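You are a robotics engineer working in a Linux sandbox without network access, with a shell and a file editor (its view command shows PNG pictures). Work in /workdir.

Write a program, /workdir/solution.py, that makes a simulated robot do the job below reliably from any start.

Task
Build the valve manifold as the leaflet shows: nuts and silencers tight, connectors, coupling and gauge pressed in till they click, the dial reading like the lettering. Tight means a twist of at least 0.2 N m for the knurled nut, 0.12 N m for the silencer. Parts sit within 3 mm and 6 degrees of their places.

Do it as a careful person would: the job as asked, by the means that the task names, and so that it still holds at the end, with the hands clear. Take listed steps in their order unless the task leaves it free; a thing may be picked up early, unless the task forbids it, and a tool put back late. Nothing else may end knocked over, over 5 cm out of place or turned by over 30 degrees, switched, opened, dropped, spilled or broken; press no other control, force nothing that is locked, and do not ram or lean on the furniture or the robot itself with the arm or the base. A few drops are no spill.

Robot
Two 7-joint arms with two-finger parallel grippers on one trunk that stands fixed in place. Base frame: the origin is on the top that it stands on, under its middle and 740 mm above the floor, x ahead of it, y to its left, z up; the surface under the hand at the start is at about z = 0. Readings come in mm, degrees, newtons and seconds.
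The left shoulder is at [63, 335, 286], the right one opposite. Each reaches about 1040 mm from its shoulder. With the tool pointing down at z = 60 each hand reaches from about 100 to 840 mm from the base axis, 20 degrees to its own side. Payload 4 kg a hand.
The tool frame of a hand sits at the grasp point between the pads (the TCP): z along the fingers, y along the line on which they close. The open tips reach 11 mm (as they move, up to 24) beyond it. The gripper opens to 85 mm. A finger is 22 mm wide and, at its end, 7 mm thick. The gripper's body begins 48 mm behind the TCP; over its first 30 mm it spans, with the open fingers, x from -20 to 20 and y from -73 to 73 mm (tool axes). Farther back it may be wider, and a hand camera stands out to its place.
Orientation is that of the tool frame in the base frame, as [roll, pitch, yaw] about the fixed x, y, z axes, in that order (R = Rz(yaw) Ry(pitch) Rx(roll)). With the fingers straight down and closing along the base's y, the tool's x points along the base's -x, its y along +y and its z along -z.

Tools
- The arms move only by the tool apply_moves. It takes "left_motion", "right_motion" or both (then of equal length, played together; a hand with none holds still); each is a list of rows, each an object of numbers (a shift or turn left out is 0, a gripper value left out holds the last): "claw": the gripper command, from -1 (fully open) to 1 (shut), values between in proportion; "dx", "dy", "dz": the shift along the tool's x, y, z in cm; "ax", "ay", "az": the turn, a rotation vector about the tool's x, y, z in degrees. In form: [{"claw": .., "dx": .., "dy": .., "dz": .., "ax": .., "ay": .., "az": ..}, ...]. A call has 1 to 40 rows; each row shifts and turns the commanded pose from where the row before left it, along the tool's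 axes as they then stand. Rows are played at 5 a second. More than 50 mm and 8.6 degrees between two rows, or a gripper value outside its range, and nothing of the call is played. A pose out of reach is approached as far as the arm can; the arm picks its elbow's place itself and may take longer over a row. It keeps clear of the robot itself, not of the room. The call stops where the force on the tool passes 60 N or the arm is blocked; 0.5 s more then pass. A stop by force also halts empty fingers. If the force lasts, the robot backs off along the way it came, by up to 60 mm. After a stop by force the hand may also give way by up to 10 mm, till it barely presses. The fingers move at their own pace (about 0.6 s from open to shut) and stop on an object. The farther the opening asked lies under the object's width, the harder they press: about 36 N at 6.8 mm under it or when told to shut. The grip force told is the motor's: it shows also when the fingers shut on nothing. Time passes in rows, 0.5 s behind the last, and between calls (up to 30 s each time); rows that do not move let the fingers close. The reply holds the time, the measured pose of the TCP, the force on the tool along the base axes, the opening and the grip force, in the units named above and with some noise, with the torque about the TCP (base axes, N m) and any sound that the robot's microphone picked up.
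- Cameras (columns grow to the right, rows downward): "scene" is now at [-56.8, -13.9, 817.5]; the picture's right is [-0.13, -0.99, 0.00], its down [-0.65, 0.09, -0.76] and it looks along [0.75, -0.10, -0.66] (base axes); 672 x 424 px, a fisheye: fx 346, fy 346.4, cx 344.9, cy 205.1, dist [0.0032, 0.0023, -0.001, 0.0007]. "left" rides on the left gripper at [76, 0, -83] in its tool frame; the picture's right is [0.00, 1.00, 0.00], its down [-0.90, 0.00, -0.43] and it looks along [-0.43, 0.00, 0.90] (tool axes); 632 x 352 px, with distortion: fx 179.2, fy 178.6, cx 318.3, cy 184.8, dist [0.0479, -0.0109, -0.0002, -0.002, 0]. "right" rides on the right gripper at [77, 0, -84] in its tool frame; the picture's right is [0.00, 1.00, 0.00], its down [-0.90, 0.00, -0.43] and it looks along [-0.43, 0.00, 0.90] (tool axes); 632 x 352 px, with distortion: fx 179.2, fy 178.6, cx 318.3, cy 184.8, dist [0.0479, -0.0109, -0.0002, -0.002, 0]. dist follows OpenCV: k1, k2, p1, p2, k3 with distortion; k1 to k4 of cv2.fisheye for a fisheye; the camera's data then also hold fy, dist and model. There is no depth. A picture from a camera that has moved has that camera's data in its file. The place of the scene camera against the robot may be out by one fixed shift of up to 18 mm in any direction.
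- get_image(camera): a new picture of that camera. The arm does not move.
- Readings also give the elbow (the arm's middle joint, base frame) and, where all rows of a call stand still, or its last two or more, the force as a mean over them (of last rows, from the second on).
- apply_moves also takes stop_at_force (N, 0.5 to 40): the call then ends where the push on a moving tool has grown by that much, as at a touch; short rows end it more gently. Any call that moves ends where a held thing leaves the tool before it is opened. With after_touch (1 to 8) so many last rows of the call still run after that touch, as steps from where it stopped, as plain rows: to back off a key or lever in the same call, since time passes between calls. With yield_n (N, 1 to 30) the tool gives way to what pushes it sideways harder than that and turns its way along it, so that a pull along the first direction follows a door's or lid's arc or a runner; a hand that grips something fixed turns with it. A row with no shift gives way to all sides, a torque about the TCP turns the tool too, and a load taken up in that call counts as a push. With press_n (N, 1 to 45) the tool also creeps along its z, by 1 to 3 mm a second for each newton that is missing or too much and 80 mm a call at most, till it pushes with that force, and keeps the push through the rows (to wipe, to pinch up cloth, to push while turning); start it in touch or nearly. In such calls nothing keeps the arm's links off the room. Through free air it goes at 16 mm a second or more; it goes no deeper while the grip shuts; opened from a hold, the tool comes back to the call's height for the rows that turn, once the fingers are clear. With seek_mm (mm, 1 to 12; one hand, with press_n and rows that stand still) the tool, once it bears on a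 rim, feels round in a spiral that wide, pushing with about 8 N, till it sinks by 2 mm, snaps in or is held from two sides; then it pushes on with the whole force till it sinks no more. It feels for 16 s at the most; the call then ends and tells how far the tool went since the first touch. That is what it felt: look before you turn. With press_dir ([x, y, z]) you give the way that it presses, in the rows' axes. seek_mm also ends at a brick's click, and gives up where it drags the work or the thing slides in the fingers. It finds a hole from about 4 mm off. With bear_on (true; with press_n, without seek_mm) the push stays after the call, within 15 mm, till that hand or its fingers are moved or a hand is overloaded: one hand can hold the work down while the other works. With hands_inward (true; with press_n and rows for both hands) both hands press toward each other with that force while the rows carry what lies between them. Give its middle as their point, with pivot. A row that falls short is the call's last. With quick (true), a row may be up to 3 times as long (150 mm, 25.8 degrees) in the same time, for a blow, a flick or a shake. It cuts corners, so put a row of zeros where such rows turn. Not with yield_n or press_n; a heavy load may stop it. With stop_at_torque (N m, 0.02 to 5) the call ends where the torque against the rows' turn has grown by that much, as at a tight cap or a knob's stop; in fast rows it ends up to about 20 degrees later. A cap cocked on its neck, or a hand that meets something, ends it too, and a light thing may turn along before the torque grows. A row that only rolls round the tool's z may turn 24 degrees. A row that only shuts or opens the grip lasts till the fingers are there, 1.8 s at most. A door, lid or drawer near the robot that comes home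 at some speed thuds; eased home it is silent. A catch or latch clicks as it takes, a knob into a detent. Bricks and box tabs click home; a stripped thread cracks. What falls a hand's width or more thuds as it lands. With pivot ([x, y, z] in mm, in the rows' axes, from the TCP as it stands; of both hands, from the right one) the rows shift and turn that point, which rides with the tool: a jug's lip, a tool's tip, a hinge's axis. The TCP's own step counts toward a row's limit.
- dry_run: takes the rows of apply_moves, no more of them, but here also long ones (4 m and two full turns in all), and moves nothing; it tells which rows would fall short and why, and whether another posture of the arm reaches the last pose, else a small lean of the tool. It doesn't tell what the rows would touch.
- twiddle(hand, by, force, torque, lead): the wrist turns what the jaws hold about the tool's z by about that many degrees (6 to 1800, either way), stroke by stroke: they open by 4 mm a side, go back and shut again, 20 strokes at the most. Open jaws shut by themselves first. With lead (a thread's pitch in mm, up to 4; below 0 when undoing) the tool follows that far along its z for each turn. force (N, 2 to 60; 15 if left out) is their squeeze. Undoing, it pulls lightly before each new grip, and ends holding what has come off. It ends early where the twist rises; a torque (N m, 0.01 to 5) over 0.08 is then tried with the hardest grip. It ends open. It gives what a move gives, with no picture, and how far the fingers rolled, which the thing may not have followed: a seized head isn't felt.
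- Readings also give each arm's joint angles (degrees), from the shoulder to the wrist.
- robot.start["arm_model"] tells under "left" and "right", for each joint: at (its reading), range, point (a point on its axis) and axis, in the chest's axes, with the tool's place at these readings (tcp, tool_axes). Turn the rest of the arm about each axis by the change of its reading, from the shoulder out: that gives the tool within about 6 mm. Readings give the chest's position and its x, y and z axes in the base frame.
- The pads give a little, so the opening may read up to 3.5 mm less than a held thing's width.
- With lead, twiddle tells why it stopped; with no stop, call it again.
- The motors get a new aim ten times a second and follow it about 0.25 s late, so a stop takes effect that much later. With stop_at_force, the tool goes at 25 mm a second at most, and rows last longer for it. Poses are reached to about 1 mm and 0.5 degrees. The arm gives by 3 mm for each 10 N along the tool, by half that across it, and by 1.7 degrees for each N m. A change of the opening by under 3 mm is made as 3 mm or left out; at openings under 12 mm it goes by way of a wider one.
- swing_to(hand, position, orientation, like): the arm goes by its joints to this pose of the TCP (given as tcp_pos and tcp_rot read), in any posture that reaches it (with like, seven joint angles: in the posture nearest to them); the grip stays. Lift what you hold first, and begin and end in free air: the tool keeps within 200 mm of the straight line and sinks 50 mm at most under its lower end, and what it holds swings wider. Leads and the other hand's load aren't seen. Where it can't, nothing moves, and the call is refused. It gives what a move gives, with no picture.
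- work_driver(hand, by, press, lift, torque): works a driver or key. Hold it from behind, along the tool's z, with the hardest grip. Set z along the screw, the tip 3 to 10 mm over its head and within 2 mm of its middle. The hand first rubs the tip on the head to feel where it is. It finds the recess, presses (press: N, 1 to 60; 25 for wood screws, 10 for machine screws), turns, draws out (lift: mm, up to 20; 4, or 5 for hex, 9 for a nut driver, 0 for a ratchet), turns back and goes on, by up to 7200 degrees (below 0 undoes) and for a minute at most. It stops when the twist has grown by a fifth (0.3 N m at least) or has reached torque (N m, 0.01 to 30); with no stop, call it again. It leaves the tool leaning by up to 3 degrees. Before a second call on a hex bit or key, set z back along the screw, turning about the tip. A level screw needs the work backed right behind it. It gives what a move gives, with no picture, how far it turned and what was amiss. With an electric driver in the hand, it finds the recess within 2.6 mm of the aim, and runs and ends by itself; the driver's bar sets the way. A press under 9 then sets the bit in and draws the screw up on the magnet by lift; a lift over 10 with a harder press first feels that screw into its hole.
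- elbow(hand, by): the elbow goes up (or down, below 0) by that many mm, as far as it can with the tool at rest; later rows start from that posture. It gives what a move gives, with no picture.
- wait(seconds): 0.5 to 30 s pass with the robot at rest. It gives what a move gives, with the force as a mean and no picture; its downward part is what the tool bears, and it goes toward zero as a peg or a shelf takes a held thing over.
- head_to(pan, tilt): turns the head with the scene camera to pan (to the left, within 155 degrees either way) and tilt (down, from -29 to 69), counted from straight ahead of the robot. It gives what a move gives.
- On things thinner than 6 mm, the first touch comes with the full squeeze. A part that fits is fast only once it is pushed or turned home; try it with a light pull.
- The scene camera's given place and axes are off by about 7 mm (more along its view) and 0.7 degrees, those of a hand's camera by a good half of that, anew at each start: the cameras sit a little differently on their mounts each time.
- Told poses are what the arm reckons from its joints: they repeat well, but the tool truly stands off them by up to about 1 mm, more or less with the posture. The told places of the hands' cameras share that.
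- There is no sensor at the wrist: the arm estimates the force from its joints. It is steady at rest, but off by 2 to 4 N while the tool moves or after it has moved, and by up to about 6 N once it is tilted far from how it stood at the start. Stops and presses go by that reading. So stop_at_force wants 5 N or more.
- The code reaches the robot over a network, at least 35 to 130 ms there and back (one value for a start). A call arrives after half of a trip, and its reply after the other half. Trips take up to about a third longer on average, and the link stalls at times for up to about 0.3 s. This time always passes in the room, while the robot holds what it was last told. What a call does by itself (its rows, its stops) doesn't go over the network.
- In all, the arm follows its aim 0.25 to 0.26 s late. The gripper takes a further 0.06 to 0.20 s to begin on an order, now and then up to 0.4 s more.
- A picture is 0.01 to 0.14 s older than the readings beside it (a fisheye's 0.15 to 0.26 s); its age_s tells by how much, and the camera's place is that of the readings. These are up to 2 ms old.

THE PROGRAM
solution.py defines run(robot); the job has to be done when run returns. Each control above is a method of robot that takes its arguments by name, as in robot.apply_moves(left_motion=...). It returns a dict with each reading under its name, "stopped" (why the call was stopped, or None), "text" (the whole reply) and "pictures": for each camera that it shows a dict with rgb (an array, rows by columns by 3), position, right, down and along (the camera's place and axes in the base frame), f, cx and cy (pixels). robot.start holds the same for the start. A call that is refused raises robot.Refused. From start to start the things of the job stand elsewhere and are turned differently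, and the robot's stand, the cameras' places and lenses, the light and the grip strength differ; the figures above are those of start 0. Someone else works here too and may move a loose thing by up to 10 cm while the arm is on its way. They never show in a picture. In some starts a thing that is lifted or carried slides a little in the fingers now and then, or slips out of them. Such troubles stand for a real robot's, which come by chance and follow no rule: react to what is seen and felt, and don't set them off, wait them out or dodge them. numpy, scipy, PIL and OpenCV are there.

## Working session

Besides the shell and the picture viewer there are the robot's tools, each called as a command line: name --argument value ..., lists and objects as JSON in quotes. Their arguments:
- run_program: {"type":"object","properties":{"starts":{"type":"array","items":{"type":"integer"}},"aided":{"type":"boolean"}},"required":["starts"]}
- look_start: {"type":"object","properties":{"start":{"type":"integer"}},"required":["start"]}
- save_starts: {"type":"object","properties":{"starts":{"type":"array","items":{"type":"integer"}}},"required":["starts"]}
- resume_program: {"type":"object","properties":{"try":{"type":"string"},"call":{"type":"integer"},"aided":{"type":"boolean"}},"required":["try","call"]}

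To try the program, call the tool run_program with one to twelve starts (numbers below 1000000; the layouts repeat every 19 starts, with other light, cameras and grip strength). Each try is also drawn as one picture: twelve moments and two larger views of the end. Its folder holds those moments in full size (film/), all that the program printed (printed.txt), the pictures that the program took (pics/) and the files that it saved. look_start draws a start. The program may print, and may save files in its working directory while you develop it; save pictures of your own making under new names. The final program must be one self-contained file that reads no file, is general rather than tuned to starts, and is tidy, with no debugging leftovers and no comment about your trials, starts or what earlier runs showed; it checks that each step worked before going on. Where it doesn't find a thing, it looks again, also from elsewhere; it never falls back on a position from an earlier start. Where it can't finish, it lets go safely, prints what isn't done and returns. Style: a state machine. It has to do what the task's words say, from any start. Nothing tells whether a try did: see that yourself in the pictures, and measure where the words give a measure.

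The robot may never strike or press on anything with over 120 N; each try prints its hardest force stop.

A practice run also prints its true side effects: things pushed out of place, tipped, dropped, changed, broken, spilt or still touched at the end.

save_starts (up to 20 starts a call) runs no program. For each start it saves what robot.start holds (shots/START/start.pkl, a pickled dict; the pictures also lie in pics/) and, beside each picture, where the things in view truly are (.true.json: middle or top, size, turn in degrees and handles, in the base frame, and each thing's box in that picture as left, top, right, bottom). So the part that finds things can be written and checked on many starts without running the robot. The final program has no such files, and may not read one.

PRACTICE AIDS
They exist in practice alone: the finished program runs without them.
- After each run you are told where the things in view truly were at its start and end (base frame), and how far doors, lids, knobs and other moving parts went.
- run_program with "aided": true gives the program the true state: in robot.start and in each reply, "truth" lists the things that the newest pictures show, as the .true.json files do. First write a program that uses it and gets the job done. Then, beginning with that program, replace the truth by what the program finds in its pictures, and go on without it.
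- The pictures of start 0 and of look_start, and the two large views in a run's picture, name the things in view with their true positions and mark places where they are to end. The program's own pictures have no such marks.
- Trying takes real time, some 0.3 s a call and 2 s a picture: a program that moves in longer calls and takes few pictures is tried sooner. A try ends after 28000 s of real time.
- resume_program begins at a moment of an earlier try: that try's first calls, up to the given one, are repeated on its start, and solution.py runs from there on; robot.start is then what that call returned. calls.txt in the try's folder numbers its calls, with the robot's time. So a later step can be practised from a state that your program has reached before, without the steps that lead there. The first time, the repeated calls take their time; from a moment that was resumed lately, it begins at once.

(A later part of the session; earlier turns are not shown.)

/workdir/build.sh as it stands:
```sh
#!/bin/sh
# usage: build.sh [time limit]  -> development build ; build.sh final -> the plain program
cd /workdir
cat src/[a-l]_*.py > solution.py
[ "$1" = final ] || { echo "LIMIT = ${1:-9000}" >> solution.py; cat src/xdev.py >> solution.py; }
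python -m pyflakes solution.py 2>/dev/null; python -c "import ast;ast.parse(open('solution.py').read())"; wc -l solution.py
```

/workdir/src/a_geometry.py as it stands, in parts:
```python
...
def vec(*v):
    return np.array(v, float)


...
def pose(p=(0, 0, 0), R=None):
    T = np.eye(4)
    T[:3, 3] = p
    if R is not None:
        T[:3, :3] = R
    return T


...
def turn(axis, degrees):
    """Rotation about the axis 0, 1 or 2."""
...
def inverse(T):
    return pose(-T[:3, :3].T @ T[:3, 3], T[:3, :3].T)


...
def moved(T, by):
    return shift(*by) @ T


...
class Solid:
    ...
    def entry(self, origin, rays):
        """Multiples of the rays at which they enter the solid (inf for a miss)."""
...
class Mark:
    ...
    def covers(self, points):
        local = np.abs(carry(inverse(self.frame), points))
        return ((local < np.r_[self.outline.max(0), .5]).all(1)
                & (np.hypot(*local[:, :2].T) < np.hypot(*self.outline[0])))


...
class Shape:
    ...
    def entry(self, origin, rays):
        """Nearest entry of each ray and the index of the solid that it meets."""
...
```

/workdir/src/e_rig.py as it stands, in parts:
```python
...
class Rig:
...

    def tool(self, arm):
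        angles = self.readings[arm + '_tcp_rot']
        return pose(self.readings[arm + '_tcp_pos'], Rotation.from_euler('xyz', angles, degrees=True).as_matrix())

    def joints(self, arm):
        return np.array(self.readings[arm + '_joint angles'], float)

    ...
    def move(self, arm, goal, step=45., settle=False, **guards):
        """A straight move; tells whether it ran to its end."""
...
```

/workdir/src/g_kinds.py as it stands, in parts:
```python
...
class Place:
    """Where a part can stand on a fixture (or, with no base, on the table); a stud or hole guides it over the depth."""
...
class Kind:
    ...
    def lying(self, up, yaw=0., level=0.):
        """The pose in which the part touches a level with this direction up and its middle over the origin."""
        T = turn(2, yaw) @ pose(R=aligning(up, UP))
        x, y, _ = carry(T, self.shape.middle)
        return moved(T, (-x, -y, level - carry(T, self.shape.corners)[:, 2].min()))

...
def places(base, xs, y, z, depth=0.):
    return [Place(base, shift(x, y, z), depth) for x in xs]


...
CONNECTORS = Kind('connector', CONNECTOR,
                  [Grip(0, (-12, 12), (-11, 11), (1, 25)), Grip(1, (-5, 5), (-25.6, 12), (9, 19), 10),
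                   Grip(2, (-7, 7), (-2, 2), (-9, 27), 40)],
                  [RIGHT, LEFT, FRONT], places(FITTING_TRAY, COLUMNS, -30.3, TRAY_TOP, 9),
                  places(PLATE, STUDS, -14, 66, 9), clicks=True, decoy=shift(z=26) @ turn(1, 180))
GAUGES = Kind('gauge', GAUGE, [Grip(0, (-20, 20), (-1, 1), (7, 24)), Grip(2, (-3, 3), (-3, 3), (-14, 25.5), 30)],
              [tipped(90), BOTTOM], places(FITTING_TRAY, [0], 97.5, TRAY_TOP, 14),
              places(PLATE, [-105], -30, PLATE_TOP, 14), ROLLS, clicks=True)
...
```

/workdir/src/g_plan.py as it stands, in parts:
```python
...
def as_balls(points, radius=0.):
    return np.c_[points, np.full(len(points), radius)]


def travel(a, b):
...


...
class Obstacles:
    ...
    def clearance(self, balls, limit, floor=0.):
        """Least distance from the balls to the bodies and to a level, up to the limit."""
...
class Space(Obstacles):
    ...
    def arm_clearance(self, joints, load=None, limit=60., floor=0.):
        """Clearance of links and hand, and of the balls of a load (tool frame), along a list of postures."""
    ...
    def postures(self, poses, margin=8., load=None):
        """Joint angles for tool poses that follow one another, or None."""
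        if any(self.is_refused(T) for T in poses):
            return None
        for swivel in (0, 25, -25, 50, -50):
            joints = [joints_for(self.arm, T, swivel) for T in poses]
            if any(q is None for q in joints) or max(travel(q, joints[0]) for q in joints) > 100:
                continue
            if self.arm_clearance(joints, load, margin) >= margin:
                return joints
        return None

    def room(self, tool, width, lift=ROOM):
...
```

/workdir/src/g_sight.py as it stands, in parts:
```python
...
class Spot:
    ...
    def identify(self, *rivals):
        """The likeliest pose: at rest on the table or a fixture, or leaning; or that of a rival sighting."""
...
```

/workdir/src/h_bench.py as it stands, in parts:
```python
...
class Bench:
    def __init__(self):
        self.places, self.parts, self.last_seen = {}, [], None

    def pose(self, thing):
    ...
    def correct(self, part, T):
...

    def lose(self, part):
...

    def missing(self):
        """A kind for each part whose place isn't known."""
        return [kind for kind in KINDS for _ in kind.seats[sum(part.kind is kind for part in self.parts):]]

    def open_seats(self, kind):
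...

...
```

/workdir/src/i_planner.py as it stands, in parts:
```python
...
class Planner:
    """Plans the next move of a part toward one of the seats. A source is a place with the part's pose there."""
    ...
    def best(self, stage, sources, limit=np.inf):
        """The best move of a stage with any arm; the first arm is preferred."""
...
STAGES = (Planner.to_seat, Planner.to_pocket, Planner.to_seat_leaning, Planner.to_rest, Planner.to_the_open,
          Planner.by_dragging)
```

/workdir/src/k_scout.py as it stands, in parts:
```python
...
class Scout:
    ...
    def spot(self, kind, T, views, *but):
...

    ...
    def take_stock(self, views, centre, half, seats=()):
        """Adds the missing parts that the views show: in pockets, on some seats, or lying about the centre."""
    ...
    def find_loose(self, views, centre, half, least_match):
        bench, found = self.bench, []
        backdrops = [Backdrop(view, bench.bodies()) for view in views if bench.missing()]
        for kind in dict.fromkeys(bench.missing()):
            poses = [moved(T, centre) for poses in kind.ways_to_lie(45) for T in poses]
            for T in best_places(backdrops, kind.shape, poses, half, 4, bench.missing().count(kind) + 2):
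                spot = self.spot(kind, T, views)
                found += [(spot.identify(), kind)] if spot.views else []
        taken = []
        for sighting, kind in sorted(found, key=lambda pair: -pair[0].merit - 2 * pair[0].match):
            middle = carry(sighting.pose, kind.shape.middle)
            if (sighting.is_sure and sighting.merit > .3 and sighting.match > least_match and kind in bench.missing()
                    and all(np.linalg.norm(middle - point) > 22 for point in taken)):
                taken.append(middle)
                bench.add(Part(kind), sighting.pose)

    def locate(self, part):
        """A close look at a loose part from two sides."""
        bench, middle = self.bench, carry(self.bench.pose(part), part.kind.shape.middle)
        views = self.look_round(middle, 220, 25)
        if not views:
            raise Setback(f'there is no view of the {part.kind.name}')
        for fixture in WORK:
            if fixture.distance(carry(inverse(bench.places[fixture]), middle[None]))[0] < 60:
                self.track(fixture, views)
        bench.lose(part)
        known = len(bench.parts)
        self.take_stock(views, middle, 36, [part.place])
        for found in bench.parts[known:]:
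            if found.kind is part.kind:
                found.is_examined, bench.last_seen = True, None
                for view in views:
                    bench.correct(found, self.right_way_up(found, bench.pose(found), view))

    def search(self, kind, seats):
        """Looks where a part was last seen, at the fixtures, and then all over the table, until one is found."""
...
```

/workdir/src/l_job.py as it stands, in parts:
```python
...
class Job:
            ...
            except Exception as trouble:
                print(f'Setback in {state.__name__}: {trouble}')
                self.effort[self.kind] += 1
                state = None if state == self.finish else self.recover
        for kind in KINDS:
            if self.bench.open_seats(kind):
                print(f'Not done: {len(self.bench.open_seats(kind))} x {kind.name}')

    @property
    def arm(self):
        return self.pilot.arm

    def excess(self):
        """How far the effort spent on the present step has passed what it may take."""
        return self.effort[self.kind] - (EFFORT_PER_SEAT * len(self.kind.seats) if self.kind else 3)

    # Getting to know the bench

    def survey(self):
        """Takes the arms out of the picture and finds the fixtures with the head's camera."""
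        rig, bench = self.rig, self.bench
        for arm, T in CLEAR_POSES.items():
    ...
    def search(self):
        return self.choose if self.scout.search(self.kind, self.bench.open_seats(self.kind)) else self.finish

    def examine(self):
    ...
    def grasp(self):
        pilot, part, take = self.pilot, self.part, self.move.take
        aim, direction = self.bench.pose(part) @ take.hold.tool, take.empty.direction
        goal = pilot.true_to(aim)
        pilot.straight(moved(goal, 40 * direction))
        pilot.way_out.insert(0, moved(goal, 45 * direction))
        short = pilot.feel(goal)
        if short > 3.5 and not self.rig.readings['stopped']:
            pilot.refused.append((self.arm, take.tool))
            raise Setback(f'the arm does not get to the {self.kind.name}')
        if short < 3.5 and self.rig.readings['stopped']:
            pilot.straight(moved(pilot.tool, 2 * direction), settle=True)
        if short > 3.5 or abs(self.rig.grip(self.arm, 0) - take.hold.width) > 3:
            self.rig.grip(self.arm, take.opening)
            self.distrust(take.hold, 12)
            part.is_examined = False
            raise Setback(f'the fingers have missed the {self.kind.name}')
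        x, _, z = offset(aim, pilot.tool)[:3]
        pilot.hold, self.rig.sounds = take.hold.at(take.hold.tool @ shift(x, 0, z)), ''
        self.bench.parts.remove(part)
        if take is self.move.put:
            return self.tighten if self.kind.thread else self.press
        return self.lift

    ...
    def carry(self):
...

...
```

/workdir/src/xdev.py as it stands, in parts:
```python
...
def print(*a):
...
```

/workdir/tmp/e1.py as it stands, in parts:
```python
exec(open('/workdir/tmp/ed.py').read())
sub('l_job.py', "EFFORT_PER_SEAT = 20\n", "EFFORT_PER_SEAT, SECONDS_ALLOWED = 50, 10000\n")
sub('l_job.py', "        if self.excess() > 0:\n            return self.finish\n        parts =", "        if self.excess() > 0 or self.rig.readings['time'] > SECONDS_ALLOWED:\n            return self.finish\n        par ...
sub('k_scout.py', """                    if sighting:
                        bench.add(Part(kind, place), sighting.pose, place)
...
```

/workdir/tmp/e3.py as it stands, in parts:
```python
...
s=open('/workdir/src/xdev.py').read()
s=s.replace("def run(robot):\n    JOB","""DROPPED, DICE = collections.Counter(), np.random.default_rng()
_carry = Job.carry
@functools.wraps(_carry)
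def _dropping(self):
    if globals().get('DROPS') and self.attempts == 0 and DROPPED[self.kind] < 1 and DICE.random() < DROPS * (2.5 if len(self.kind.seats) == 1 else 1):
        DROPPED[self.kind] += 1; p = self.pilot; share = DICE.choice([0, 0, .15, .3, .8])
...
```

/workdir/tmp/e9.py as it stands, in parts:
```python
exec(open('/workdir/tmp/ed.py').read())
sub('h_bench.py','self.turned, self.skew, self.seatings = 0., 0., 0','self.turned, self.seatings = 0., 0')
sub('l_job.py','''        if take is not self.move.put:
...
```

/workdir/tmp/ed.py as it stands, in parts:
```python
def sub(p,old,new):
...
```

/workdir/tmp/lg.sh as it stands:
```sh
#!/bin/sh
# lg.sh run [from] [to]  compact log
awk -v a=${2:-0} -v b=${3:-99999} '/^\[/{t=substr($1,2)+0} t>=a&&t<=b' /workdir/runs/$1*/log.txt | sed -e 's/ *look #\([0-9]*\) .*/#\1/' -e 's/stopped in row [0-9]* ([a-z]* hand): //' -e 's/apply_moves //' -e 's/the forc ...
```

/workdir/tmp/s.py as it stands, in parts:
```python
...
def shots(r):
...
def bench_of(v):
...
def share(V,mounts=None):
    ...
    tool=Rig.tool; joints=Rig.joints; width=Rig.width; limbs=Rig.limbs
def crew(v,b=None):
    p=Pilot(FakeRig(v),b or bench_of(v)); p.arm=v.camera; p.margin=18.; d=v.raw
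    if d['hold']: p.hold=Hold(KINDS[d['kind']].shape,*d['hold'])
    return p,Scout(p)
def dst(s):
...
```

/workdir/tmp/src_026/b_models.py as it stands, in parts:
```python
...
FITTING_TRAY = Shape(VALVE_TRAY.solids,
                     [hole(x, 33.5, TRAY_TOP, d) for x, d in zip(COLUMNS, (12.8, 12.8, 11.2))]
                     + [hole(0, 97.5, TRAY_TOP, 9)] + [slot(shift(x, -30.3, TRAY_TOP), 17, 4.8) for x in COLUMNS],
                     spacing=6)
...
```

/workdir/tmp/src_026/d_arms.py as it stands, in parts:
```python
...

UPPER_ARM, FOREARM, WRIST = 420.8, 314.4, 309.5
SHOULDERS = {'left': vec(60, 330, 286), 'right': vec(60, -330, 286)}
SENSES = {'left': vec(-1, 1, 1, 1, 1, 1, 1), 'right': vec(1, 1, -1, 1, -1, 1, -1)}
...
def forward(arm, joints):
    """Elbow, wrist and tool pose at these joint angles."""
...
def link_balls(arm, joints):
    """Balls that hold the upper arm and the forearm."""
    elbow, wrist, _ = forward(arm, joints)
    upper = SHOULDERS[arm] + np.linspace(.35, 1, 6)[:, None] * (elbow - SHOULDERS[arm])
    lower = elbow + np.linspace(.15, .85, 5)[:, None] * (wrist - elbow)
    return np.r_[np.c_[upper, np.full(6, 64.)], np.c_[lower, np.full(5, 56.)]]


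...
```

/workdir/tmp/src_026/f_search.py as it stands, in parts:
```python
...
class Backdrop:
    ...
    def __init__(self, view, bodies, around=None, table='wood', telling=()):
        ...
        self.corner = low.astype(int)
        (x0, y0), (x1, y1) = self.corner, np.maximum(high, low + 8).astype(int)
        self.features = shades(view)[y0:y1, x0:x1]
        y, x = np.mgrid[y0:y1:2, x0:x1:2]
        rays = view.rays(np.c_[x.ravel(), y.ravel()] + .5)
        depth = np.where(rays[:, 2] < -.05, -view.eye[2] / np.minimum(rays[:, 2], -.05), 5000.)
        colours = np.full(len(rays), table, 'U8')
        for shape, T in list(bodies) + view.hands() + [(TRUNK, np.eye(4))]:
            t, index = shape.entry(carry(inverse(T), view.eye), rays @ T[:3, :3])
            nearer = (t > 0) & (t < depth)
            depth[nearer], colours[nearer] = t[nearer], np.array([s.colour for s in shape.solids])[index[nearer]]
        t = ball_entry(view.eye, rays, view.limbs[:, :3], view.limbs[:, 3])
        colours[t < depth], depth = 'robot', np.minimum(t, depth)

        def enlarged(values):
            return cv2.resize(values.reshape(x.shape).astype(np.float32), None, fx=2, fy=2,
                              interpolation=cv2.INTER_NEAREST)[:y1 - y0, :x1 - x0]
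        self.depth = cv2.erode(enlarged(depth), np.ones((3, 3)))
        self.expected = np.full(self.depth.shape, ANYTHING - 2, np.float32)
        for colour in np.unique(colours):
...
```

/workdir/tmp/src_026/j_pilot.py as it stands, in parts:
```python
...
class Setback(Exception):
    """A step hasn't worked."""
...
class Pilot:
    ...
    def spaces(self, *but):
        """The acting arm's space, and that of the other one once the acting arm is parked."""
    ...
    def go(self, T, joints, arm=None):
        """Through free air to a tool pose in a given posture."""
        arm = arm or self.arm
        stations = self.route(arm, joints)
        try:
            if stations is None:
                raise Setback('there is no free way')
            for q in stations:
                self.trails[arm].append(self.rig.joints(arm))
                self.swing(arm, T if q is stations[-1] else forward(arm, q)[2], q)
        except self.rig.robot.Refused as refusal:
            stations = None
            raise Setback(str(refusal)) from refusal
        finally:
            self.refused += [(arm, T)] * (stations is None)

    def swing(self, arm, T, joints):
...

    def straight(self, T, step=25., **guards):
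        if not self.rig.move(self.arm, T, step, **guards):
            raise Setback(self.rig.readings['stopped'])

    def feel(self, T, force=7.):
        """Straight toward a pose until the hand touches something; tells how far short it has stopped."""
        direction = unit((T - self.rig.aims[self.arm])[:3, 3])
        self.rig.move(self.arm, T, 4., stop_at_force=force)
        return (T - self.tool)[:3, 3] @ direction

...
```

```bash
cd /workdir && cp -r src tmp/src_031 && cat > tmp/e2.py <<'EOF'
exec(open('/workdir/tmp/ed.py').read())
sub('f_search.py', """            t, index = shape.entry(carry(inverse(T), view.eye), rays @ T[:3, :3])
            nearer = (t > 0) & (t < depth)
            depth[nearer], colours[nearer] = t[nearer], np.array([s.colour for s in shape.solids])[index[nearer]]
""", """            eye, local = carry(inverse(T), view.eye), rays @ T[:3, :3]
            t, index = shape.entry(eye, local)
            nearer = np.flatnonzero((t > 0) & (t < depth))
            depth[nearer], colours[nearer] = t[nearer], np.array([s.colour for s in shape.solids])[index[nearer]]
            for mark in shape.marks:
                colours[nearer[mark.covers(eye + t[nearer, None] * local[nearer])]] = mark.colour
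""")
sub('g_plan.py', """            if any(q is None for q in joints) or max(travel(q, joints[0]) for q in joints) > 100:
                continue
            if self.arm_clearance(joints, load, margin) >= margin:
                return joints
        return None
""", """            if any(q is None for q in joints) or len(joints) > 1 and not self.is_steady(joints):
                continue
            if self.arm_clearance(joints, load, margin) >= margin:
                return joints
        return None

    def is_steady(self, joints):
        \"\"\"Whether the elbow has room: on a straight move it strays, the more so the more the joints have to turn.\"\"\"
        most = max(travel(a, b) for a, b in zip(joints, joints[1:]))
        straying, elbows = max(1.9 * most, 40.), [forward(self.arm, q)[0] for q in joints]
        return most < 55 and self.clearance(as_balls(elbows, LINK_RADIUS), straying) >= straying
""")
sub('d_arms.py', "UPPER_ARM, FOREARM, WRIST = 420.8, 314.4, 309.5\n", "UPPER_ARM, FOREARM, WRIST, LINK_RADIUS = 420.8, 314.4, 309.5, 64.\n")
sub('d_arms.py', "np.full(6, 64.)], np.c_[lower, np.full(5, 56.)]", "np.full(6, LINK_RADIUS)], np.c_[lower, np.full(5, LINK_RADIUS - 8)]")
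sub('j_pilot.py', """        finally:
            self.refused += [(arm, T)] * (stations is None)
""", """        finally:
            self.refused += [(arm, T)] * (stations is None or self.rig.is_blocked)
""")
sub('j_pilot.py', """    def straight(self, T, step=25., **guards):
        if not self.rig.move(self.arm, T, step, **guards):
            raise Setback(self.rig.readings['stopped'])
""", """    def move(self, T, step, **guards):
        \"\"\"Tells whether a straight move has run to its end; a goal that has blocked the arm isn't planned again.\"\"\"
        is_through = self.rig.move(self.arm, T, step, **guards)
        self.refused += [(self.arm, T)] * self.rig.is_blocked
        return is_through

    def straight(self, T, step=25., **guards):
        if not self.move(T, step, **guards):
            raise Setback(self.rig.readings['stopped'])
""")
sub('j_pilot.py', "        self.rig.move(self.arm, T, 4., stop_at_force=force)\n", "        self.move(T, 4., stop_at_force=force)\n")
sub('e_rig.py', """    def tool(self, arm):
""", """    @property
    def is_blocked(self):
        return 'blocked' in (self.readings.get('stopped') or '')

    def tool(self, arm):
""")
sub('h_bench.py', """        self.places, self.parts, self.last_seen = {}, [], None
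""", """        self.places, self.parts, self.last_seen, self.visits = {}, [], None, []
""")
sub('h_bench.py', """    def missing(self):""", """    def is_misleading(self, point):
        \"\"\"Whether what lies at a point has been examined again and again without a part being taken up.\"\"\"
        return sum(np.linalg.norm(point - visit) < 30 for visit in self.visits) > 5

    def missing(self):""")
sub('k_scout.py', """                found += [(spot.identify(), kind)] if spot.views else []
""", """                found += [(spot.identify(), kind)] if spot.views and not bench.is_misleading(spot.point) else []
""")
sub('k_scout.py', """        bench.lose(part)
        known = len(bench.parts)
""", """        bench.lose(part)
        bench.visits.append(middle)
        known = len(bench.parts)
""")
sub('l_job.py', """        return self.choose if self.scout.search(self.kind, self.bench.open_seats(self.kind)) else self.finish
""", """        \"\"\"Looks for a missing part; if in vain, once more with the spots that had been given up.\"\"\"
        if self.scout.search(self.kind, self.bench.open_seats(self.kind)):
            return self.choose
        visits, self.bench.visits = self.bench.visits, []
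        return self.search if visits else self.finish
""")
sub('l_job.py', """        self.bench.parts.remove(part)
        if take is""", """        self.bench.parts.remove(part)
        self.bench.visits.clear()
        if take is""")
EOF
python tmp/e2.py && ./build.sh && cat tmp/p4.py; grep -h -o "the arm was blocked[^;|]*" runs/0[23]*/log.txt | sort | uniq -c;  grep -h -o "stop:stopped.*" runs/0[23]*/log.txt | sed -e 's/row [0-9]*//; s/left\|right//; s/[0-9.]\+/N/g' | cut -c1-75 | sort | uniq -c | sort -rn | head
```

```text
2842 solution.py
exec(open('/workdir/tmp/s.py').read())
KEEP={**pickle.load(open('/workdir/tmp/partsa.pkl','rb')),**pickle.load(open('/workdir/tmp/partsb.pkl','rb'))}
CL=pickle.load(open('/workdir/tmp/close.pkl','rb'))
def world(n):
    b=Bench(); b.places={INV[k]:T for k,T in CL[n]['places'].items()}
    for k,base,T in KEEP[n]:
        kind=KINDS[k]; pl=[p for p in kind.pockets if base and np.allclose(p.local,T)]
        q=Part(kind,pl[0] if pl else None,T if pl or not base else b.places[INV[base]]@T); q.is_examined=True; b.parts.append(q)
    return b
class Dry:
    class robot:
        class Refused(Exception): pass
    def __init__(s):
        s.q={a:joints_for(a,T) for a,T in CLEAR_POSES.items()}; s.w={a:85. for a in ARMS}; s.way=0
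    def joints(s,a): return s.q[a]
    def tool(s,a): return forward(a,s.q[a])[2]
    def width(s,a): return s.w[a]
    def swing(s,a,T,q): s.way+=travel(s.q[a],q); s.q[a]=q; return True
    def grip(s,a,w): s.w[a]=w
    limbs=Rig.limbs
def job(b):
    j=Job.__new__(Job); j.rig,j.bench=Dry(),b; j.pilot=Pilot(j.rig,b); j.scout=Scout(j.pilot); j.effort=collections.Counter(); j.is_checked=True; j.pilot.margin=18.
    j.scout.calibrated=set(ARMS); j.pilot.park('right'); j.pilot.park('left'); return j
def play(n,b,verbose=False):
    j=job(b); t00=time.time(); moves=0
    while True:
        t=time.time(); r=j.choose(); t=time.time()-t
        if r!=j.approach:
            if r==j.finish and j.excess()<=0: break
            print(n,j.kind.name,r.__name__,f'{t:.0f}s',[(b.pose(p)[:3,3].round(),b.pose(p)[2,:3].round(2)) for p in b.parts if p.kind is j.kind and not p.is_home],flush=True)
            for s in b.open_seats(j.kind):
                b.parts=[p for p in b.parts if p.kind is not j.kind or p.is_home]; q=Part(j.kind,s,s.local); q.is_home=True; b.parts.append(q)
            continue
        m,p=j.move,j.part; put=m.put; where='seat' if put.place in j.kind.seats else 'pocket' if put.place.base else 'table' if m.take.opening else 'drag'; moves+=1
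        if verbose or where in('table','drag') or m.cost>110 or t>15: print(n,j.kind.name[:5],where,m.arm[0],f'c{m.cost:.0f} w{put.hold.width:.0f}',dst(m.take),'|',dst(put),f'{t:.0f}s',flush=True)
        try:
            j.scout.use(m.arm); j.rig.grip(m.arm,m.take.opening); j.pilot.go(m.take.empty.top,m.take.empty.joints)
            b.parts.remove(p); j.rig.q[m.arm]=m.take.loaded.joints; j.pilot.hold=m.take.hold
            try: j.pilot.go(put.loaded.top,put.loaded.joints)
            except Setback: b.parts.append(p); j.pilot.hold=None; raise Setback('carry')
        except Setback as e: print(n,j.kind.name,'SETBACK',e,flush=True); continue
        j.pilot.hold=None; j.rig.q[m.arm]=put.empty.joints
        b.add(p,b.pose(put.place) if put.place.base else put.pose,put.place.base and put.place)
        p.is_home=where=='seat' and (not j.kind.thread or put.hold.is_straight)
        if p.is_home: j.pilot.refused.clear()
    print(n,'total',round(time.time()-t00),'moves',moves,'way',round(j.rig.way),flush=True)
if __name__=='__main__':
    for n in map(int,sys.argv[2:]): play(n,world(n),sys.argv[1]=='v')
     14 the arm was blocked (upper arm on somet heard:None 
     14 the arm was blocked (upper arm on something outside)
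    546 stop:stopped in  ( hand): the force on the tool changed by as muc heard:Non
    431 stop:stopped in  ( hand): the force on the tool changed by as much heard:No
    116 stop:stopped in  ( hand): the force on the tool changed by as mu heard:None
    106 stop:stopped in  ( hand): it sank and bears again, or is held from heard:sn
     68 stop:stopped in  ( hand): it sank and bears again, or is held fro heard:sna
     57 stop:stopped in  ( hand): it sank and bears again, or is held from heard:No
     52 stop:stopped in  ( hand): it sank and bears again, or is held fro heard:Non
     14 stop:stopped in  ( hand): the arm was blocked (upper arm on somet heard:Non
      9 stop:stopped ( hand): the held thing left the tool; the commanded pose  hea
      7 stop:stopped in  ( hand): the held thing left the tool; the comman heard:No
```

```bash
cd /workdir && sed -i 's/^    def joints(s,a): return s.q\[a\]/    is_blocked=False\n    def joints(s,a): return s.q[a]/' tmp/p4.py && sed -i "s/^def crew(v,b=None):/FakeRig.is_blocked=False\ndef crew(v,b=None):/" tmp/s.py && sed -i "s/j.scout.calibrated=set(ARMS);/j.scout.calibrated=set(ARMS); j.rig.readings={'time':0};/" tmp/p4.py && head -5 tmp/dev.py && (python tmp/p4.py q 0 1 2 3 4 5 6 7 8 9 > tmp/pa.txt 2>&1 & python tmp/p4.py q 10 11 12 13 14 15 16 17 18 > tmp/pb.txt 2>&1; wait); cat tmp/pa.txt tmp/pb.txt | cut -c1-170 | grep -v ' table \| pocket '
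```

```text
import sys,pickle,time,glob,os
import numpy as np
np.set_printoptions(precision=2,suppress=True,linewidth=170)
for f in sorted(glob.glob('/workdir/src/[a-l]_*.py')): exec(compile(open(f).read(),f,'exec'))
def heading(T): return math.degrees(math.atan2(T[1, 0], T[0, 0]))
Still running in the background as job /tmp/bash_jobs.1000/985f57641837 (pid 12134).
```

```bash
cd /workdir; cat tmp/pa.txt tmp/pb.txt | cut -c1-190
```

```text
0 silen table l c105 w23 lean18^ sl0 op14 arc(0, 168) at[ 468. -297.   13.] | lean18^ sl0 op14 arc(0, 168) at[312. -13.  13.] 34s
0 silen table r c82 w23 lean3v sl0 op14 arc(0, 168) at[ 508. -472.   13.] | lean3v sl0 op14 arc(0, 168) at[227.   0.  13.] 6s
0 conne table r c82 w38 lean30v sl0 op14 arc(0, 168) at[ 184. -383.   12.] | lean30v sl0 op14 arc(0, 168) at[229.  -1.  12.] 4s
0 total 110 moves 29 way 6777
1 silen table l c164 w44 lean32^ sl12 op14 arc(0, 168) at[ 199. -452.   13.] | lean12^ sl12 op14 arc(0, 168) at[360.  53.  13.] 15s
1 total 75 moves 26 way 3581
2 silen table l c90 w23 lean27v sl1 op14 arc(0, 168) at[ 136. -334.   14.] | lean27v sl0 op14 arc(0, 168) at[207. -80.  13.] 31s
2 silen table l c181 w44 lean12v sl12 op14 arc(0, 168) at[ 433. -198.   13.] | lean12v sl12 op14 arc(0, 168) at[207. -80.  13.] 16s
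2 conne table r c69 w38 lean1v sl1 op14 arc(0, 168) at[ 312. -180.   12.] | lean0v sl0 op14 arc(0, 168) at[ 289. -101.   12.] 7s
2 coupl table r c80 w19 lean15v sl15 op14 arc(0, 168) at[ 230. -424.    9.] | lean0^ sl0 op14 arc(0, 168) at[295. -97.   9.] 8s
2 total 120 moves 27 way 5050
3 silen table r c107 w23 lean6^ sl3 op14 arc(0, 168) at[ 418. -405.   25.] | lean18v sl0 op14 arc(0, 168) at[373. -68.  13.] 17s
3 gauge table r c34 w40 lean0^ sl0 op14 arc(0, 168) at[ 480. -569.   20.] | lean0^ sl0 op14 arc(0, 168) at[ 423. -185.   20.] 8s
3 total 107 moves 25 way 3921
4 silen table r c187 w44 lean12v sl12 op14 arc(0, 168) at[181. -54.  13.] | lean12v sl12 op14 arc(0, 168) at[ 248. -227.   13.] 14s
4 valve seat l c27 w52 lean0^ sl0 op14 arc(0, 168) at[594. 469.  22.] | lean0v sl0 op14 arc(0, 168) at[367. 325.  32.] 16s
4 coupl table r c109 w37 lean0v sl0 op14 arc(0, 168) at[171. 196.   9.] | lean0^ sl0 op14 arc(0, 168) at[ 423. -125.    9.] 23s
4 total 138 moves 24 way 6164
5 conne table l c97 w38 lean0v sl0 op14 arc(0, 168) at[ 442. -213.   12.] | lean0v sl0 op14 arc(0, 168) at[507. 331.  12.] 44s
5 conne table l c100 w38 lean30v sl0 op14 arc(0, 168) at[ 453. -323.   12.] | lean30v sl0 op14 arc(0, 168) at[507. 331.  12.] 25s
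5 coupl table r c100 w37 lean0v sl0 op14 arc(0, 168) at[ 307. -361.    9.] | lean0v sl0 op14 arc(0, 168) at[337. -55.   9.] 18s
5 total 172 moves 27 way 4886
6 valve seat l c26 w52 lean0^ sl0 op14 arc(0, 168) at[642. 505.  22.] | lean0^ sl0 op14 arc(0, 168) at[453. 358.  32.] 17s
6 conne pocket r c114 w24 lean45^ sl0 op14 arc(0, 168) at[106. -31.  12.] | lean45v sl0 op14 arc(0, 168) at[166.  28.  25.] 3s
6 conne table l c133 w38 lean45^ sl0 op14 arc(0, 168) at[392.  48.  27.] | lean45v sl0 op14 arc(0, 168) at[310. 336.  12.] 5s
6 total 123 moves 25 way 6210
7 silen table l c144 w44 lean17^ sl12 op14 arc(0, 168) at[ 421. -165.   14.] | lean12v sl12 op14 arc(0, 168) at[340.  93.  13.] 26s
7 total 95 moves 23 way 4337
8 silen table l c170 w44 lean19^ sl12 op14 arc(0, 168) at[194. -57.  13.] | lean19^ sl12 op14 arc(0, 168) at[ 373. -160.   13.] 29s
8 valve seat l c24 w52 lean0^ sl0 op14 arc(0, 168) at[566. 398.  22.] | lean0v sl0 op14 arc(0, 168) at[467. 281.  32.] 16s
8 conne table r c78 w38 lean15v sl0 op14 arc(0, 168) at[ 99. 146.  12.] | lean15v sl0 op14 arc(0, 168) at[ 261. -231.   12.] 8s
8 coupl table l c117 w37 lean0^ sl0 op14 arc(0, 168) at[ 238. -104.    9.] | lean0^ sl0 op14 arc(0, 168) at[ 115. -143.    9.] 34s
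8 total 177 moves 25 way 3989
9 silen table r c150 w44 lean12^ sl12 op14 arc(0, 168) at[ 455. -605.   13.] | lean12v sl12 op14 arc(0, 168) at[ 392. -127.   13.] 6s
10 silen table l c94 w23 lean3v sl0 op14 arc(0, 168) at[374.  91.  13.] | lean15v sl15 op14 arc(0, 168) at[ 332. -207.   13.] 12s
10 conne table l c140 w36 lean15^ sl0 op14 arc(0, 168) at[98.  3. 12.] | lean15^ sl0 op14 arc(0, 168) at[ 111. -147.   12.] 33s
10 conne drag l c103 w0 lean30^ sl0 op0 arcNone at[79. 30. 12.] | lean30^ sl0 op0 arcNone at[101.  -9.  12.] 6s
10 conne table l c141 w36 lean15^ sl0 op10 arc(0, 168) at[101.  -9.  12.] | lean15^ sl0 op14 arc(0, 168) at[ 116. -150.   12.] 20s
10 total 151 moves 27 way 6602
11 silen table l c139 w44 lean12^ sl12 op14 arc(0, 168) at[395.  12.  13.] | lean12^ sl12 op14 arc(0, 168) at[453. 392.  13.] 19s
11 conne table r c67 w38 lean0v sl0 op14 arc(0, 168) at[ 239. -100.   12.] | lean0^ sl0 op14 arc(0, 168) at[ 341. -211.   12.] 5s
11 total 106 moves 24 way 5577
12 silen table l c156 w23 lean38v sl21 op10 arc(0, 168) at[354.  88.  14.] | lean33v sl0 op14 arc(0, 168) at[408. 153.  13.] 13s
12 conne table l c104 w36 lean0v sl0 op14 arc(0, 168) at[290. 163.  12.] | lean0v sl0 op14 arc(0, 168) at[419. 171.  12.] 29s
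12 total 116 moves 25 way 4619
13 silen table l c105 w23 lean5^ sl3 op14 arc(0, 168) at[ 306. -107.   13.] | lean15^ sl15 op14 arc(0, 168) at[ 188. -247.   13.] 80s
13 silen table l c182 w44 lean32^ sl12 op14 arc(0, 168) at[390.  45.  13.] | lean46^ sl12 op14 arc(0, 168) at[ 188. -247.   13.] 32s
13 valve seat l c26 w52 lean0v sl0 op14 arc(0, 168) at[538. 426.  22.] | lean0^ sl0 op14 arc(0, 168) at[375. 306.  32.] 16s
13 conne table l c112 w36 lean0^ sl0 op14 arc(0, 168) at[353.  76.  12.] | lean0^ sl0 op14 arc(0, 168) at[ 111. -147.   12.] 23s
13 coupl table l c121 w37 lean0^ sl0 op14 arc(0, 168) at[141.  -0.   9.] | lean15v sl0 op14 arc(0, 168) at[ 220. -226.    9.] 27s
13 total 287 moves 28 way 6648
14 silen table r c126 w23 lean13v sl4 op14 arc(0, 168) at[ 269. -548.   13.] | lean12v sl0 op14 arc(0, 168) at[147. -40.  13.] 8s
14 valve seat r c26 w52 lean0v sl0 op14 arc(0, 168) at[294.  60.  22.] | lean0^ sl0 op14 arc(0, 168) at[ 329. -174.   32.] 16s
14 gauge pocket r c119 w40 lean41v sl30 op14 arc(0, 168) at[ 475. -351.   20.] | lean60^ sl0 op14 arc(0, 168) at[ 409. -411.   25.] 2s
14 total 109 moves 24 way 4943
15 silen table l c116 w23 lean24^ sl7 op14 arc(0, 168) at[ 267. -101.   25.] | lean48^ sl0 op14 arc(0, 168) at[273. 288.  13.] 39s
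15 silen table l c155 w44 lean19v sl12 op14 arc(0, 168) at[291. 146.  13.] | lean12^ sl12 op14 arc(0, 168) at[273. 312.  13.] 22s
15 conne table l c116 w36 lean0^ sl0 op14 arc(0, 168) at[151. -22.  12.] | lean0^ sl0 op14 arc(0, 168) at[ 111. -147.   12.] 64s
15 gauge table l c67 w40 lean45^ sl0 op14 arc(0, 168) at[400. -77.  25.] | lean45v sl0 op14 arc(0, 168) at[ 135. -143.   20.] 48s
15 total 277 moves 30 way 5673
16 silen table r c127 w23 lean15^ sl15 op7 arc(0, 168) at[ 487. -253.   13.] | lean3^ sl0 op14 arc(0, 168) at[ 400. -113.   13.] 14s
16 total 102 moves 21 way 3988
17 silen table l c97 w23 lean12^ sl0 op14 arc(0, 168) at[ 226. -410.   13.] | lean12^ sl0 op14 arc(0, 168) at[373. -92.  13.] 18s
```

```bash
cd /workdir && cat > tmp/w6.py <<'EOF'
exec(open('/workdir/tmp/s.py').read())
def plan(p,b,part):
    pl=Planner(b,p.spaces(part),part.kind,b.open_seats(part.kind)); src=[(Place(None,part.local),b.pose(part))]
    for st in STAGES:
        t=time.time(); m=pl.best(st,src)
        if m:
            w=m.take.empty; print(st.__name__,m.arm,round(m.cost),dst(m.take),'|',dst(m.put),f'{time.time()-t:.0f}s', p.spaces(part)[m.arm].postures([m.take.tool,w.bend,w.top])); return m
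    print('no move')
S=shots('031_start105'); v=S[177]; b=bench_of(S[178]); p,sc=crew(v,b); p.hold=None
plan(p,b,[q for q in b.parts if q.kind is GAUGES][0])
S=shots('031_start111'); V=share([S[111],S[112]]); b=bench_of(S[112]); p,sc=crew(V[1],b); p.hold=None; n=len(b.parts)
sc.take_stock(V,vec(204,-100,0),170,b.open_seats(CONNECTORS))
print([(q.kind.name,b.pose(q)[:3,3].round(),b.pose(q)[2,:3].round(1)) for q in b.parts[n:]])
sp=sc.spot(CONNECTORS,pose(vec(435,-310,35)),V,*b.parts[n:]); r=sp.identify(); print('phantom',r.colour,r.match,r.merit)
for up in CONNECTORS.rests:
  for yaw in (-102,-12):
    b.correct(b.parts[-1],moved(CONNECTORS.lying(up,yaw),(58,-108,0))); plan(p,b,b.parts[-1])
EOF
tail -3 tmp/pa.txt | cut -c1-100; tail -3 tmp/pb.txt | cut -c1-100; python tmp/w6.py
```

```text
8 coupl table l c117 w37 lean0^ sl0 op14 arc(0, 168) at[ 238. -104.    9.] | lean0^ sl0 op14 arc(0, 
8 total 177 moves 25 way 3989
9 silen table r c150 w44 lean12^ sl12 op14 arc(0, 168) at[ 455. -605.   13.] | lean12v sl12 op14 arc
16 silen table r c127 w23 lean15^ sl15 op7 arc(0, 168) at[ 487. -253.   13.] | lean3^ sl0 op14 arc(0
16 total 102 moves 21 way 3988
17 silen table l c97 w23 lean12^ sl0 op14 arc(0, 168) at[ 226. -410.   13.] | lean12^ sl0 op14 arc(0
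to_pocket right 58 lean27v sl23 op14 arc(0, 168) at[ 462. -103.   12.] | lean30^ sl0 op14 arc(0, 168) at[299. -15.  22.] 5s [array([  62.61,   58.07,   64.14,  132.04, -109.88,   61.41,   -3.06]), array([  67.45,   52.19,   71.12,  133.95, -101.96,   60.7 ,   -7.57]), array([ 79.41,  41.63,  90.1 , 136.4 , -83.64,  61.51, -16.66])]
[('connector', array([  43., -106.,   12.]), array([-0., -1.,  0.]))]
phantom -1.129922063108228 0.35955115452921066 -1.2479219138158129
to_rest left 112 lean0v sl0 op14 arc(0, 168) at[  63. -118.   12.] | lean0v sl0 op14 arc(0, 168) at[387. -69.  12.] 9s [array([ 66.58,  45.72, -35.88, 108.2 ,  41.05,  39.72, -25.19]), array([ 64.44,  40.88, -39.08, 106.68,  35.5 ,  45.28, -20.64]), array([ 60.84,  34.47, -44.27, 102.62,  28.89,  54.86, -15.25])]
to_rest left 111 lean15v sl0 op14 arc(0, 168) at[  68. -103.   12.] | lean15v sl0 op14 arc(0, 168) at[387. -69.  12.] 11s [array([ 80.52,  43.47,  -0.  , 103.51, -21.68,  40.69, -51.06]), array([ 80.52,  38.4 ,  -0.  , 102.22, -19.34,  46.64, -54.29]), array([ 80.52,  31.44,  -0.  ,  98.41, -16.71,  56.89, -58.53])]
to_rest left 65 lean0^ sl0 op14 arc(0, 168) at[  67. -101.   12.] | lean0^ sl0 op14 arc(0, 168) at[390. -56.  12.] 6s [array([ 67.1 ,  46.12, -35.61, 106.93,  40.44,  40.32, -24.52]), array([ 65.07,  41.33, -38.69, 105.42,  35.13,  45.84, -20.2 ]), array([ 61.69,  34.99, -43.63, 101.38,  28.76,  55.35, -15.01])]
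to_pocket left 47 lean45^ sl0 op14 arc(0, 168) at[ 51. -99.  12.] | lean45v sl0 op14 arc(0, 168) at[ 300. -263.   22.] 1s [array([ 64.75,  58.96,  -0.  ,  86.52, -36.77,  70.12, 151.33]), array([ 64.75,  54.04,   0.  ,  86.9 , -35.89,  73.77, 148.51]), array([ 64.75,  46.68,   0.  ,  85.61, -34.76,  80.83, 143.39])]
to_seat_leaning left 75 lean60^ sl0 op14 arc(0, 168) at[  49. -106.   12.] | lean30v sl0 op14 arc(0, 168) at[221.  38.  66.] 1s [array([ 60.74,  68.76,   0.  ,  76.7 , -40.81,  84.95, 154.67]), array([ 60.74,  63.69,  -0.  ,  78.38, -40.67,  87.51, 152.45]), array([ 60.74,  56.07,  -0.  ,  79.18, -40.67,  92.69, 148.01])]
to_rest left 182 lean60^ sl0 op14 arc(0, 168) at[  56. -117.   12.] | lean30v sl0 op14 arc(0, 168) at[370. -56.  12.] 39s [array([ 61.09,  68.56,   0.  ,  77.45, -41.12,  84.4 , 154.88]), array([ 61.09,  63.48,   0.  ,  79.13, -40.95,  86.97, 152.64]), array([ 61.09,  55.86,  -0.  ,  79.95, -40.92,  92.11, 148.19])]
```

```bash
cd /workdir && ps aux | grep p4.py | head; tail -n 4 tmp/pa.txt tmp/pb.txt | cut -c1-160
```

```text
agent    12409  0.0  0.0   4320  2672 ?        S    19:08   0:00 grep p4.py
==> tmp/pa.txt <==
9 silen table r c150 w44 lean12^ sl12 op14 arc(0, 168) at[ 455. -605.   13.] | lean12v sl12 op14 arc(0, 168) at[ 392. -127.   13.] 6s
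9 gauge table r c70 w40 lean45^ sl0 op14 arc(0, 168) at[ 538. -500.   25.] | lean45v sl0 op14 arc(0, 168) at[ 400. -334.   20.] 19s
9 coupling search 0s []
9 total 105 moves 23 way 4192

==> tmp/pb.txt <==
17 conne table l c57 w38 lean0^ sl0 op14 arc(0, 168) at[ 274. -121.   12.] | lean0v sl0 op14 arc(0, 168) at[251. -73.  12.] 17s
17 total 109 moves 25 way 4672
18 silen drag l c29 w0 lean0v sl0 op0 arcNone at[124.  28.  13.] | lean0v sl0 op0 arcNone at[116. -16.  13.] 9s
18 silen table l c121 w23 lean18^ sl0 op14 arc(0, 168) at[116. -16.  13.] | lean23^ sl15 op14 arc(0, 168) at[ 392. -153.   13.] 31s
```

```bash
cd /workdir && cat > tmp/w7.py <<'EOF'
exec(open('/workdir/tmp/s.py').read())
for run in sys.argv[1:]:
    S=shots(run); n=next(i for i in range(len(S)) if S[i].tag not in ('survey','inspect'))
    V=share([S[i] for i in range(3,n) if S[i].camera==S[n-1].camera],S[n].mounts); b0=bench_of(S[n]); b=bench_of(S[n]); b.parts=b.parts[:12]
    p,sc=crew(V[-1],b); t=time.time(); sc.take_stock(V,b.places[FITTING_TRAY][:3,3],260)
    out=[]
    for q in b0.parts[12:]:
        d=min([(np.linalg.norm(carry(b.pose(r),r.kind.shape.middle)-carry(b0.pose(q),q.kind.shape.middle)),bool(r.place)==bool(q.place)) for r in b.parts if r.kind is q.kind],default=(999,0))
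        out.append(f'{q.kind.name[:4]}{d[0]:.0f}{"" if d[1] else "!"}')
    print(run,out,[k.name for k in b.missing()],f'{time.time()-t:.0f}s',flush=True)
EOF
sleep 60; (python tmp/w7.py 031_start105 031_start106 031_start107 031_start108 031_start109 031_start110 030_start102 030_start103 & python tmp/w7.py 031_start111 031_start112 031_start113 031_start114 031_start117 031_start119 030_start104 030_start120; wait); tail -n 3 tmp/pb.txt | cut -c1-100
```

```text
031_start111 ['sile0', 'conn0', 'conn0', 'conn0', 'gaug0', 'coup0', 'sile0'] [] 19s
031_start112 ['sile0', 'conn0', 'gaug0', 'coup0', 'sile1', 'conn0', 'conn0'] [] 34s
031_start105 ['sile0', 'conn0', 'coup0', 'sile0', 'gaug0', 'conn0', 'conn0'] [] 65s
031_start113 ['sile0', 'conn0', 'gaug0', 'coup0', 'conn0', 'sile0', 'conn0'] [] 44s
031_start106 ['sile0', 'conn0', 'conn0', 'gaug0', 'sile0', 'conn0', 'coup0'] [] 58s
031_start114 ['conn0', 'gaug0', 'sile1', 'conn0', 'conn0', 'sile0', 'coup0'] [] 34s
031_start117 ['sile0', 'conn0', 'conn0', 'coup0', 'conn0', 'sile1', 'gaug1'] [] 26s
031_start107 ['sile0', 'conn0', 'conn0', 'gaug0', 'coup0', 'sile0', 'conn0'] [] 40s
031_start119 ['sile0', 'sile0', 'conn0', 'coup0', 'conn0', 'conn0', 'gaug0'] [] 32s
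031_start108 ['conn0', 'sile0', 'conn0', 'gaug0', 'sile0', 'conn0', 'coup0'] [] 47s
030_start104 ['sile0', 'conn0', 'conn0', 'conn0', 'sile0', 'coup0', 'gaug0'] [] 22s
031_start109 ['sile0', 'conn0', 'conn0', 'conn0', 'coup0', 'sile0', 'gaug0'] [] 19s
030_start120 ['sile0', 'sile0', 'conn0', 'conn0', 'coup0', 'conn0', 'gaug0'] [] 65s
031_start110 ['conn0', 'sile0', 'conn0', 'conn0', 'sile2', 'coup1', 'gaug0'] [] 62s
030_start102 ['sile0', 'conn0', 'conn0', 'coup0', 'gaug1', 'sile0', 'conn0'] [] 30s
030_start103 ['sile0', 'conn0', 'conn0', 'gaug0', 'sile0', 'conn0', 'coup0'] [] 27s
18 knurl seat l c45 w25 lean4^ sl0 op14 arc(0, 168) at[166. 128.  22.] | lean4^ sl0 op14 arc[0, 168]
18 conne table l c91 w36 lean0^ sl0 op14 arc(0, 168) at[334. 139.  12.] | lean0^ sl0 op14 arc(0, 168
18 total 237 moves 26 way 5058
```

```bash
cd /workdir && W=230 tmp/lg.sh 031_start108 120 260; echo; W=230 tmp/lg.sh 031_start112 565 625; for r in 031_start110 031_start119 031_start112; do echo == $r; W=330 tmp/lg.sh $r | grep -B2 -E 'back_off' | grep -v '^--\|back_off$\| carry' | sed -e 's/#[0-9]*| //' -e "s/{'press_n': \([0-9]*\).0, 'seek_mm': 4}/seek\1/" | cut -c1-260; done
```

```text
[125s choose| PLAN left c99 w23 table | lean42^ sl0 op14 at[306. -107. 13.] | lean42^ sl0 op14 at[188. -247. 13.] cpu33
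[125s approach|#16| part c2.2 m0.98 [0.4 0.1 -0.3 0 0.1 0. ]|#17| part c2.0 m0.95 [0 0. -0.1 0 -0.1 0 ]
[167s grasp| feel short-1.0 miss[0.3 0.3] | grip 22.3
[176s carry|!! Setback in carry: there is no free way
[176s recover
[176s rethink
[176s carry|#18| hold [0.5 -0.4 0.1 -0.2 0.4 0. ] 
[181s insert|#19| hold [0.5 0. 0.1 0. 0.3 0 ] | feel short2.3 miss[0 -0.2] h0.1
[188s release| add silencer p[373.5 -160. 13.3] yaw90.0 tilt102.0 loose|#20
[193s choose| PLAN left c79 w23 pocket | lean57^ sl0 op14 at[373. -160. 13.] | lean45v sl0 op14 at[295. 73. 25.] cpu5
[193s approach|#21| part c2.4 m0.77 [0.2 -0.2 0.8 0. -0.5 -0.1]|#22| part c2.5 m0.85 [-0.2 0 0.2 0 0. 0. ]
[203s grasp| feel short-1.0 miss[0.4 0.1] | grip 22.3
[212s carry|#23| hold [0.9 0 0.4 0.2 -0.4 0 ] | refit tings m0.94 d[0.1 1.6 0 ]
[221s insert|#24| hold [-0.3 -0.3 -0.1 -0.2 0.1 0. ] | feel short0.2 miss[-0.4 0. ] h-1.3
[227s release| add silencer p[296. 72.5 22. ] yaw74.9 tilt0.0 placed|#25
[232s verify| standing silencer c2.7 m0.86 [0.5 0.2 0.4 -0.1 0.3 0.1]| -> standing
[232s choose| PLAN left c24 w23 seat | lean0v sl0 op14 at[296. 73. 22.] | lean0v sl0 op14 arc[-36, 84] at[479. 175. 28.] cpu2
[232s approach|#26| part c2.4 m0.84 [0.3 -0.1 0 0. 0. 0 ]|#27| part c2.3 m0.85 [0.2 0. 0 0. 0 0.1]
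[244s grasp| feel short0.3 miss[-0.1 -0.1] | grip 22.3
[253s carry|#28| hold [-0.8 -0.6 -0.2 0.7 -0.7 0. ] 
[260s insert|#29| hold [0.3 -0.2 0.1 0.1 0.1 0. ] | c131 z60.6 w22.3 stop:force | feel short8.2 miss[0.5 -0.4] h6.1

[569s release| add seal plate p[311.9 47.6 28. ] yaw-161.7 tilt0.0 placed|#38
[574s verify| standing seal plate c1.8 m0.97 [-0.2 -0.1 -0.8 0.1 -0.1 0.6]| -> HOME
[574s choose| PLAN right c58 w42 seat | lean15^ sl0 op14 at[180. 355. 29.] | lean15^ sl0 op14 at[257. 29. 32.] cpu3
[574s approach|#39| part c2.9 m1.00 [0.2 -0.1 0. 0. 0. 0 ]|#40| part c2.7 m1.00 [0 0. 0 0. 0 -0.1]
[586s grasp| feel short42.5 miss[1.9 -11.1] |!! Setback in grasp: the arm does not get to the seal plate
[588s recover
[593s choose| PLAN left c92 w32 seat | lean30v sl0 op14 at[171. 416. 29.] | lean30v sl0 op14 at[257. 29. 32.] cpu3
[593s approach|#41| seek plate m0.81 d[-0.1 2.1 0.1]|#42|#43|#44| calibrate n4 [3.1 1.2 -2.4 -0.1 0 0.3]| adjust [3.2 2.2 -2.6 0. 0 0.1]|#45| part c2.7 m0.97 [-0.1 -0.1 0 0. 0. 0.1]|#46| part c2.6 m0.95 [-0.1 0.1 0 0. 0 -0.1]
== 031_start110
[1627s insert|hold [0.5 -0.3 0.1 0.1 0.1 0. ] | faith670| c788 z98.1 w23.9 stop:force | feel short8.6 miss[-0.5 0.2] h6.2
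[1632s press| c789 seek28 z96.6 w23.9 | pressed h4.7 off[0.2 0.7]
[1655s insert|hold [0.3 -0.3 0.1 -0.3 0.2 -0.1] | faith847| refit plate m0.77 d[-0.1 0. 0. ]| c800 z98.4 w23.9 stop:force | feel short9.0 miss[0. 0.1] h6.6
[1661s press| c801 seek28 z95.8 w23.9 | pressed h4.0 off[0 0.9]
[1678s back_off| c803 {'stop_at_force': 12} z96.3 w23.9 stop:force | c804 z96.2 w23.9 stop:force | feel short5.4 miss[-2.7 1.6] h4.4
[2380s insert|hold [0 0.1 0 -0.1 0 0 ] | refit plate m0.74 d[0.1 0 0. ]| c1178 z63.8 w18.9 stop:force | feel short10.3 miss[-0.3 -0.1] h8.4
[2386s press| c1179 seek28 z59.9 w18.9 stop:it sank and bears again, or is held from | pressed h4.5 off[0.3 1.1]
[2402s insert|hold [-0.2 0. 0 -0.1 -0.1 0. ] | refit plate m0.74 d[0.1 0 0. ]| c1190 z63.6 w18.9 stop:force | feel short10.1 miss[0.5 -0.3] h8.0
[2408s press| c1191 seek28 z59.9 w18.9 stop:it sank and bears again, or is held from | pressed h4.3 off[1.5 1. ]
== 031_start119
[296s insert|hold [0.3 0 0.1 0.3 -0.1 0 ] | c131 z69.1 w17.6 stop:force | feel short16.4 miss[0.2 0 ] h14.0| c132 seek10 z68.9 w17.6 stop:it sank and bears again, or is held fro | pressed h13.8 off[-0.3 -0.7]
[1689s insert|hold [0.1 -0.1 0 0.1 0.5 0. ] | faith1226| c812 z98.9 w24.0 stop:force | feel short9.4 miss[-0.2 -0.3] h7.4
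[1694s press| c813 seek28 z96.6 w24.0 | pressed h5.1 off[-0.7 0.4]
[2163s insert|hold [0. 0.3 0. -0.1 0.3 0. ] | c1065 z64.2 w18.8 stop:force | feel short11.3 miss[-0.7 0.2] h8.7
[2169s press| c1066 seek28 z59.7 w18.8 stop:it sank and bears again, or is held fro | pressed h4.2 off[2.2 -0.8]
[2184s insert|hold [-0.1 -0.2 0 0.2 -0.2 0. ] | c1077 z64.2 w18.8 stop:force | feel short10.1 miss[0.1 0.3] h8.7
[2190s press| c1078 seek28 z59.6 w18.4 | pressed h4.1 off[1.3 0.6]
== 031_start112
[2053s insert|hold [0.2 0.5 0. -0.2 0.4 0. ] | refit plate m0.74 d[-0.5 -0.1 -0.1]| c1006 z63.8 w18.9 stop:force | feel short9.8 miss[-0.6 0.2] h8.5
[2059s press| c1007 seek28 z60.2 w18.9 stop:it sank and bears again, or is held from | pressed h4.9 off[-2.7 -0.7]
[2073s insert|hold [-0.1 0 0 -0.5 -0.4 0 ] | refit plate m0.76 d[-0.1 0 0. ]| c1018 z63.9 w18.9 stop:force | feel short10.3 miss[-0.7 -0.1] h8.6
[2080s press| c1019 seek28 z60.3 w18.9 | pressed h5.0 off[-1.7 0.5]
```

```bash
cd /workdir && ./build.sh 7000; echo "DROPS = .45" >> solution.py
```

```text
2842 solution.py
```

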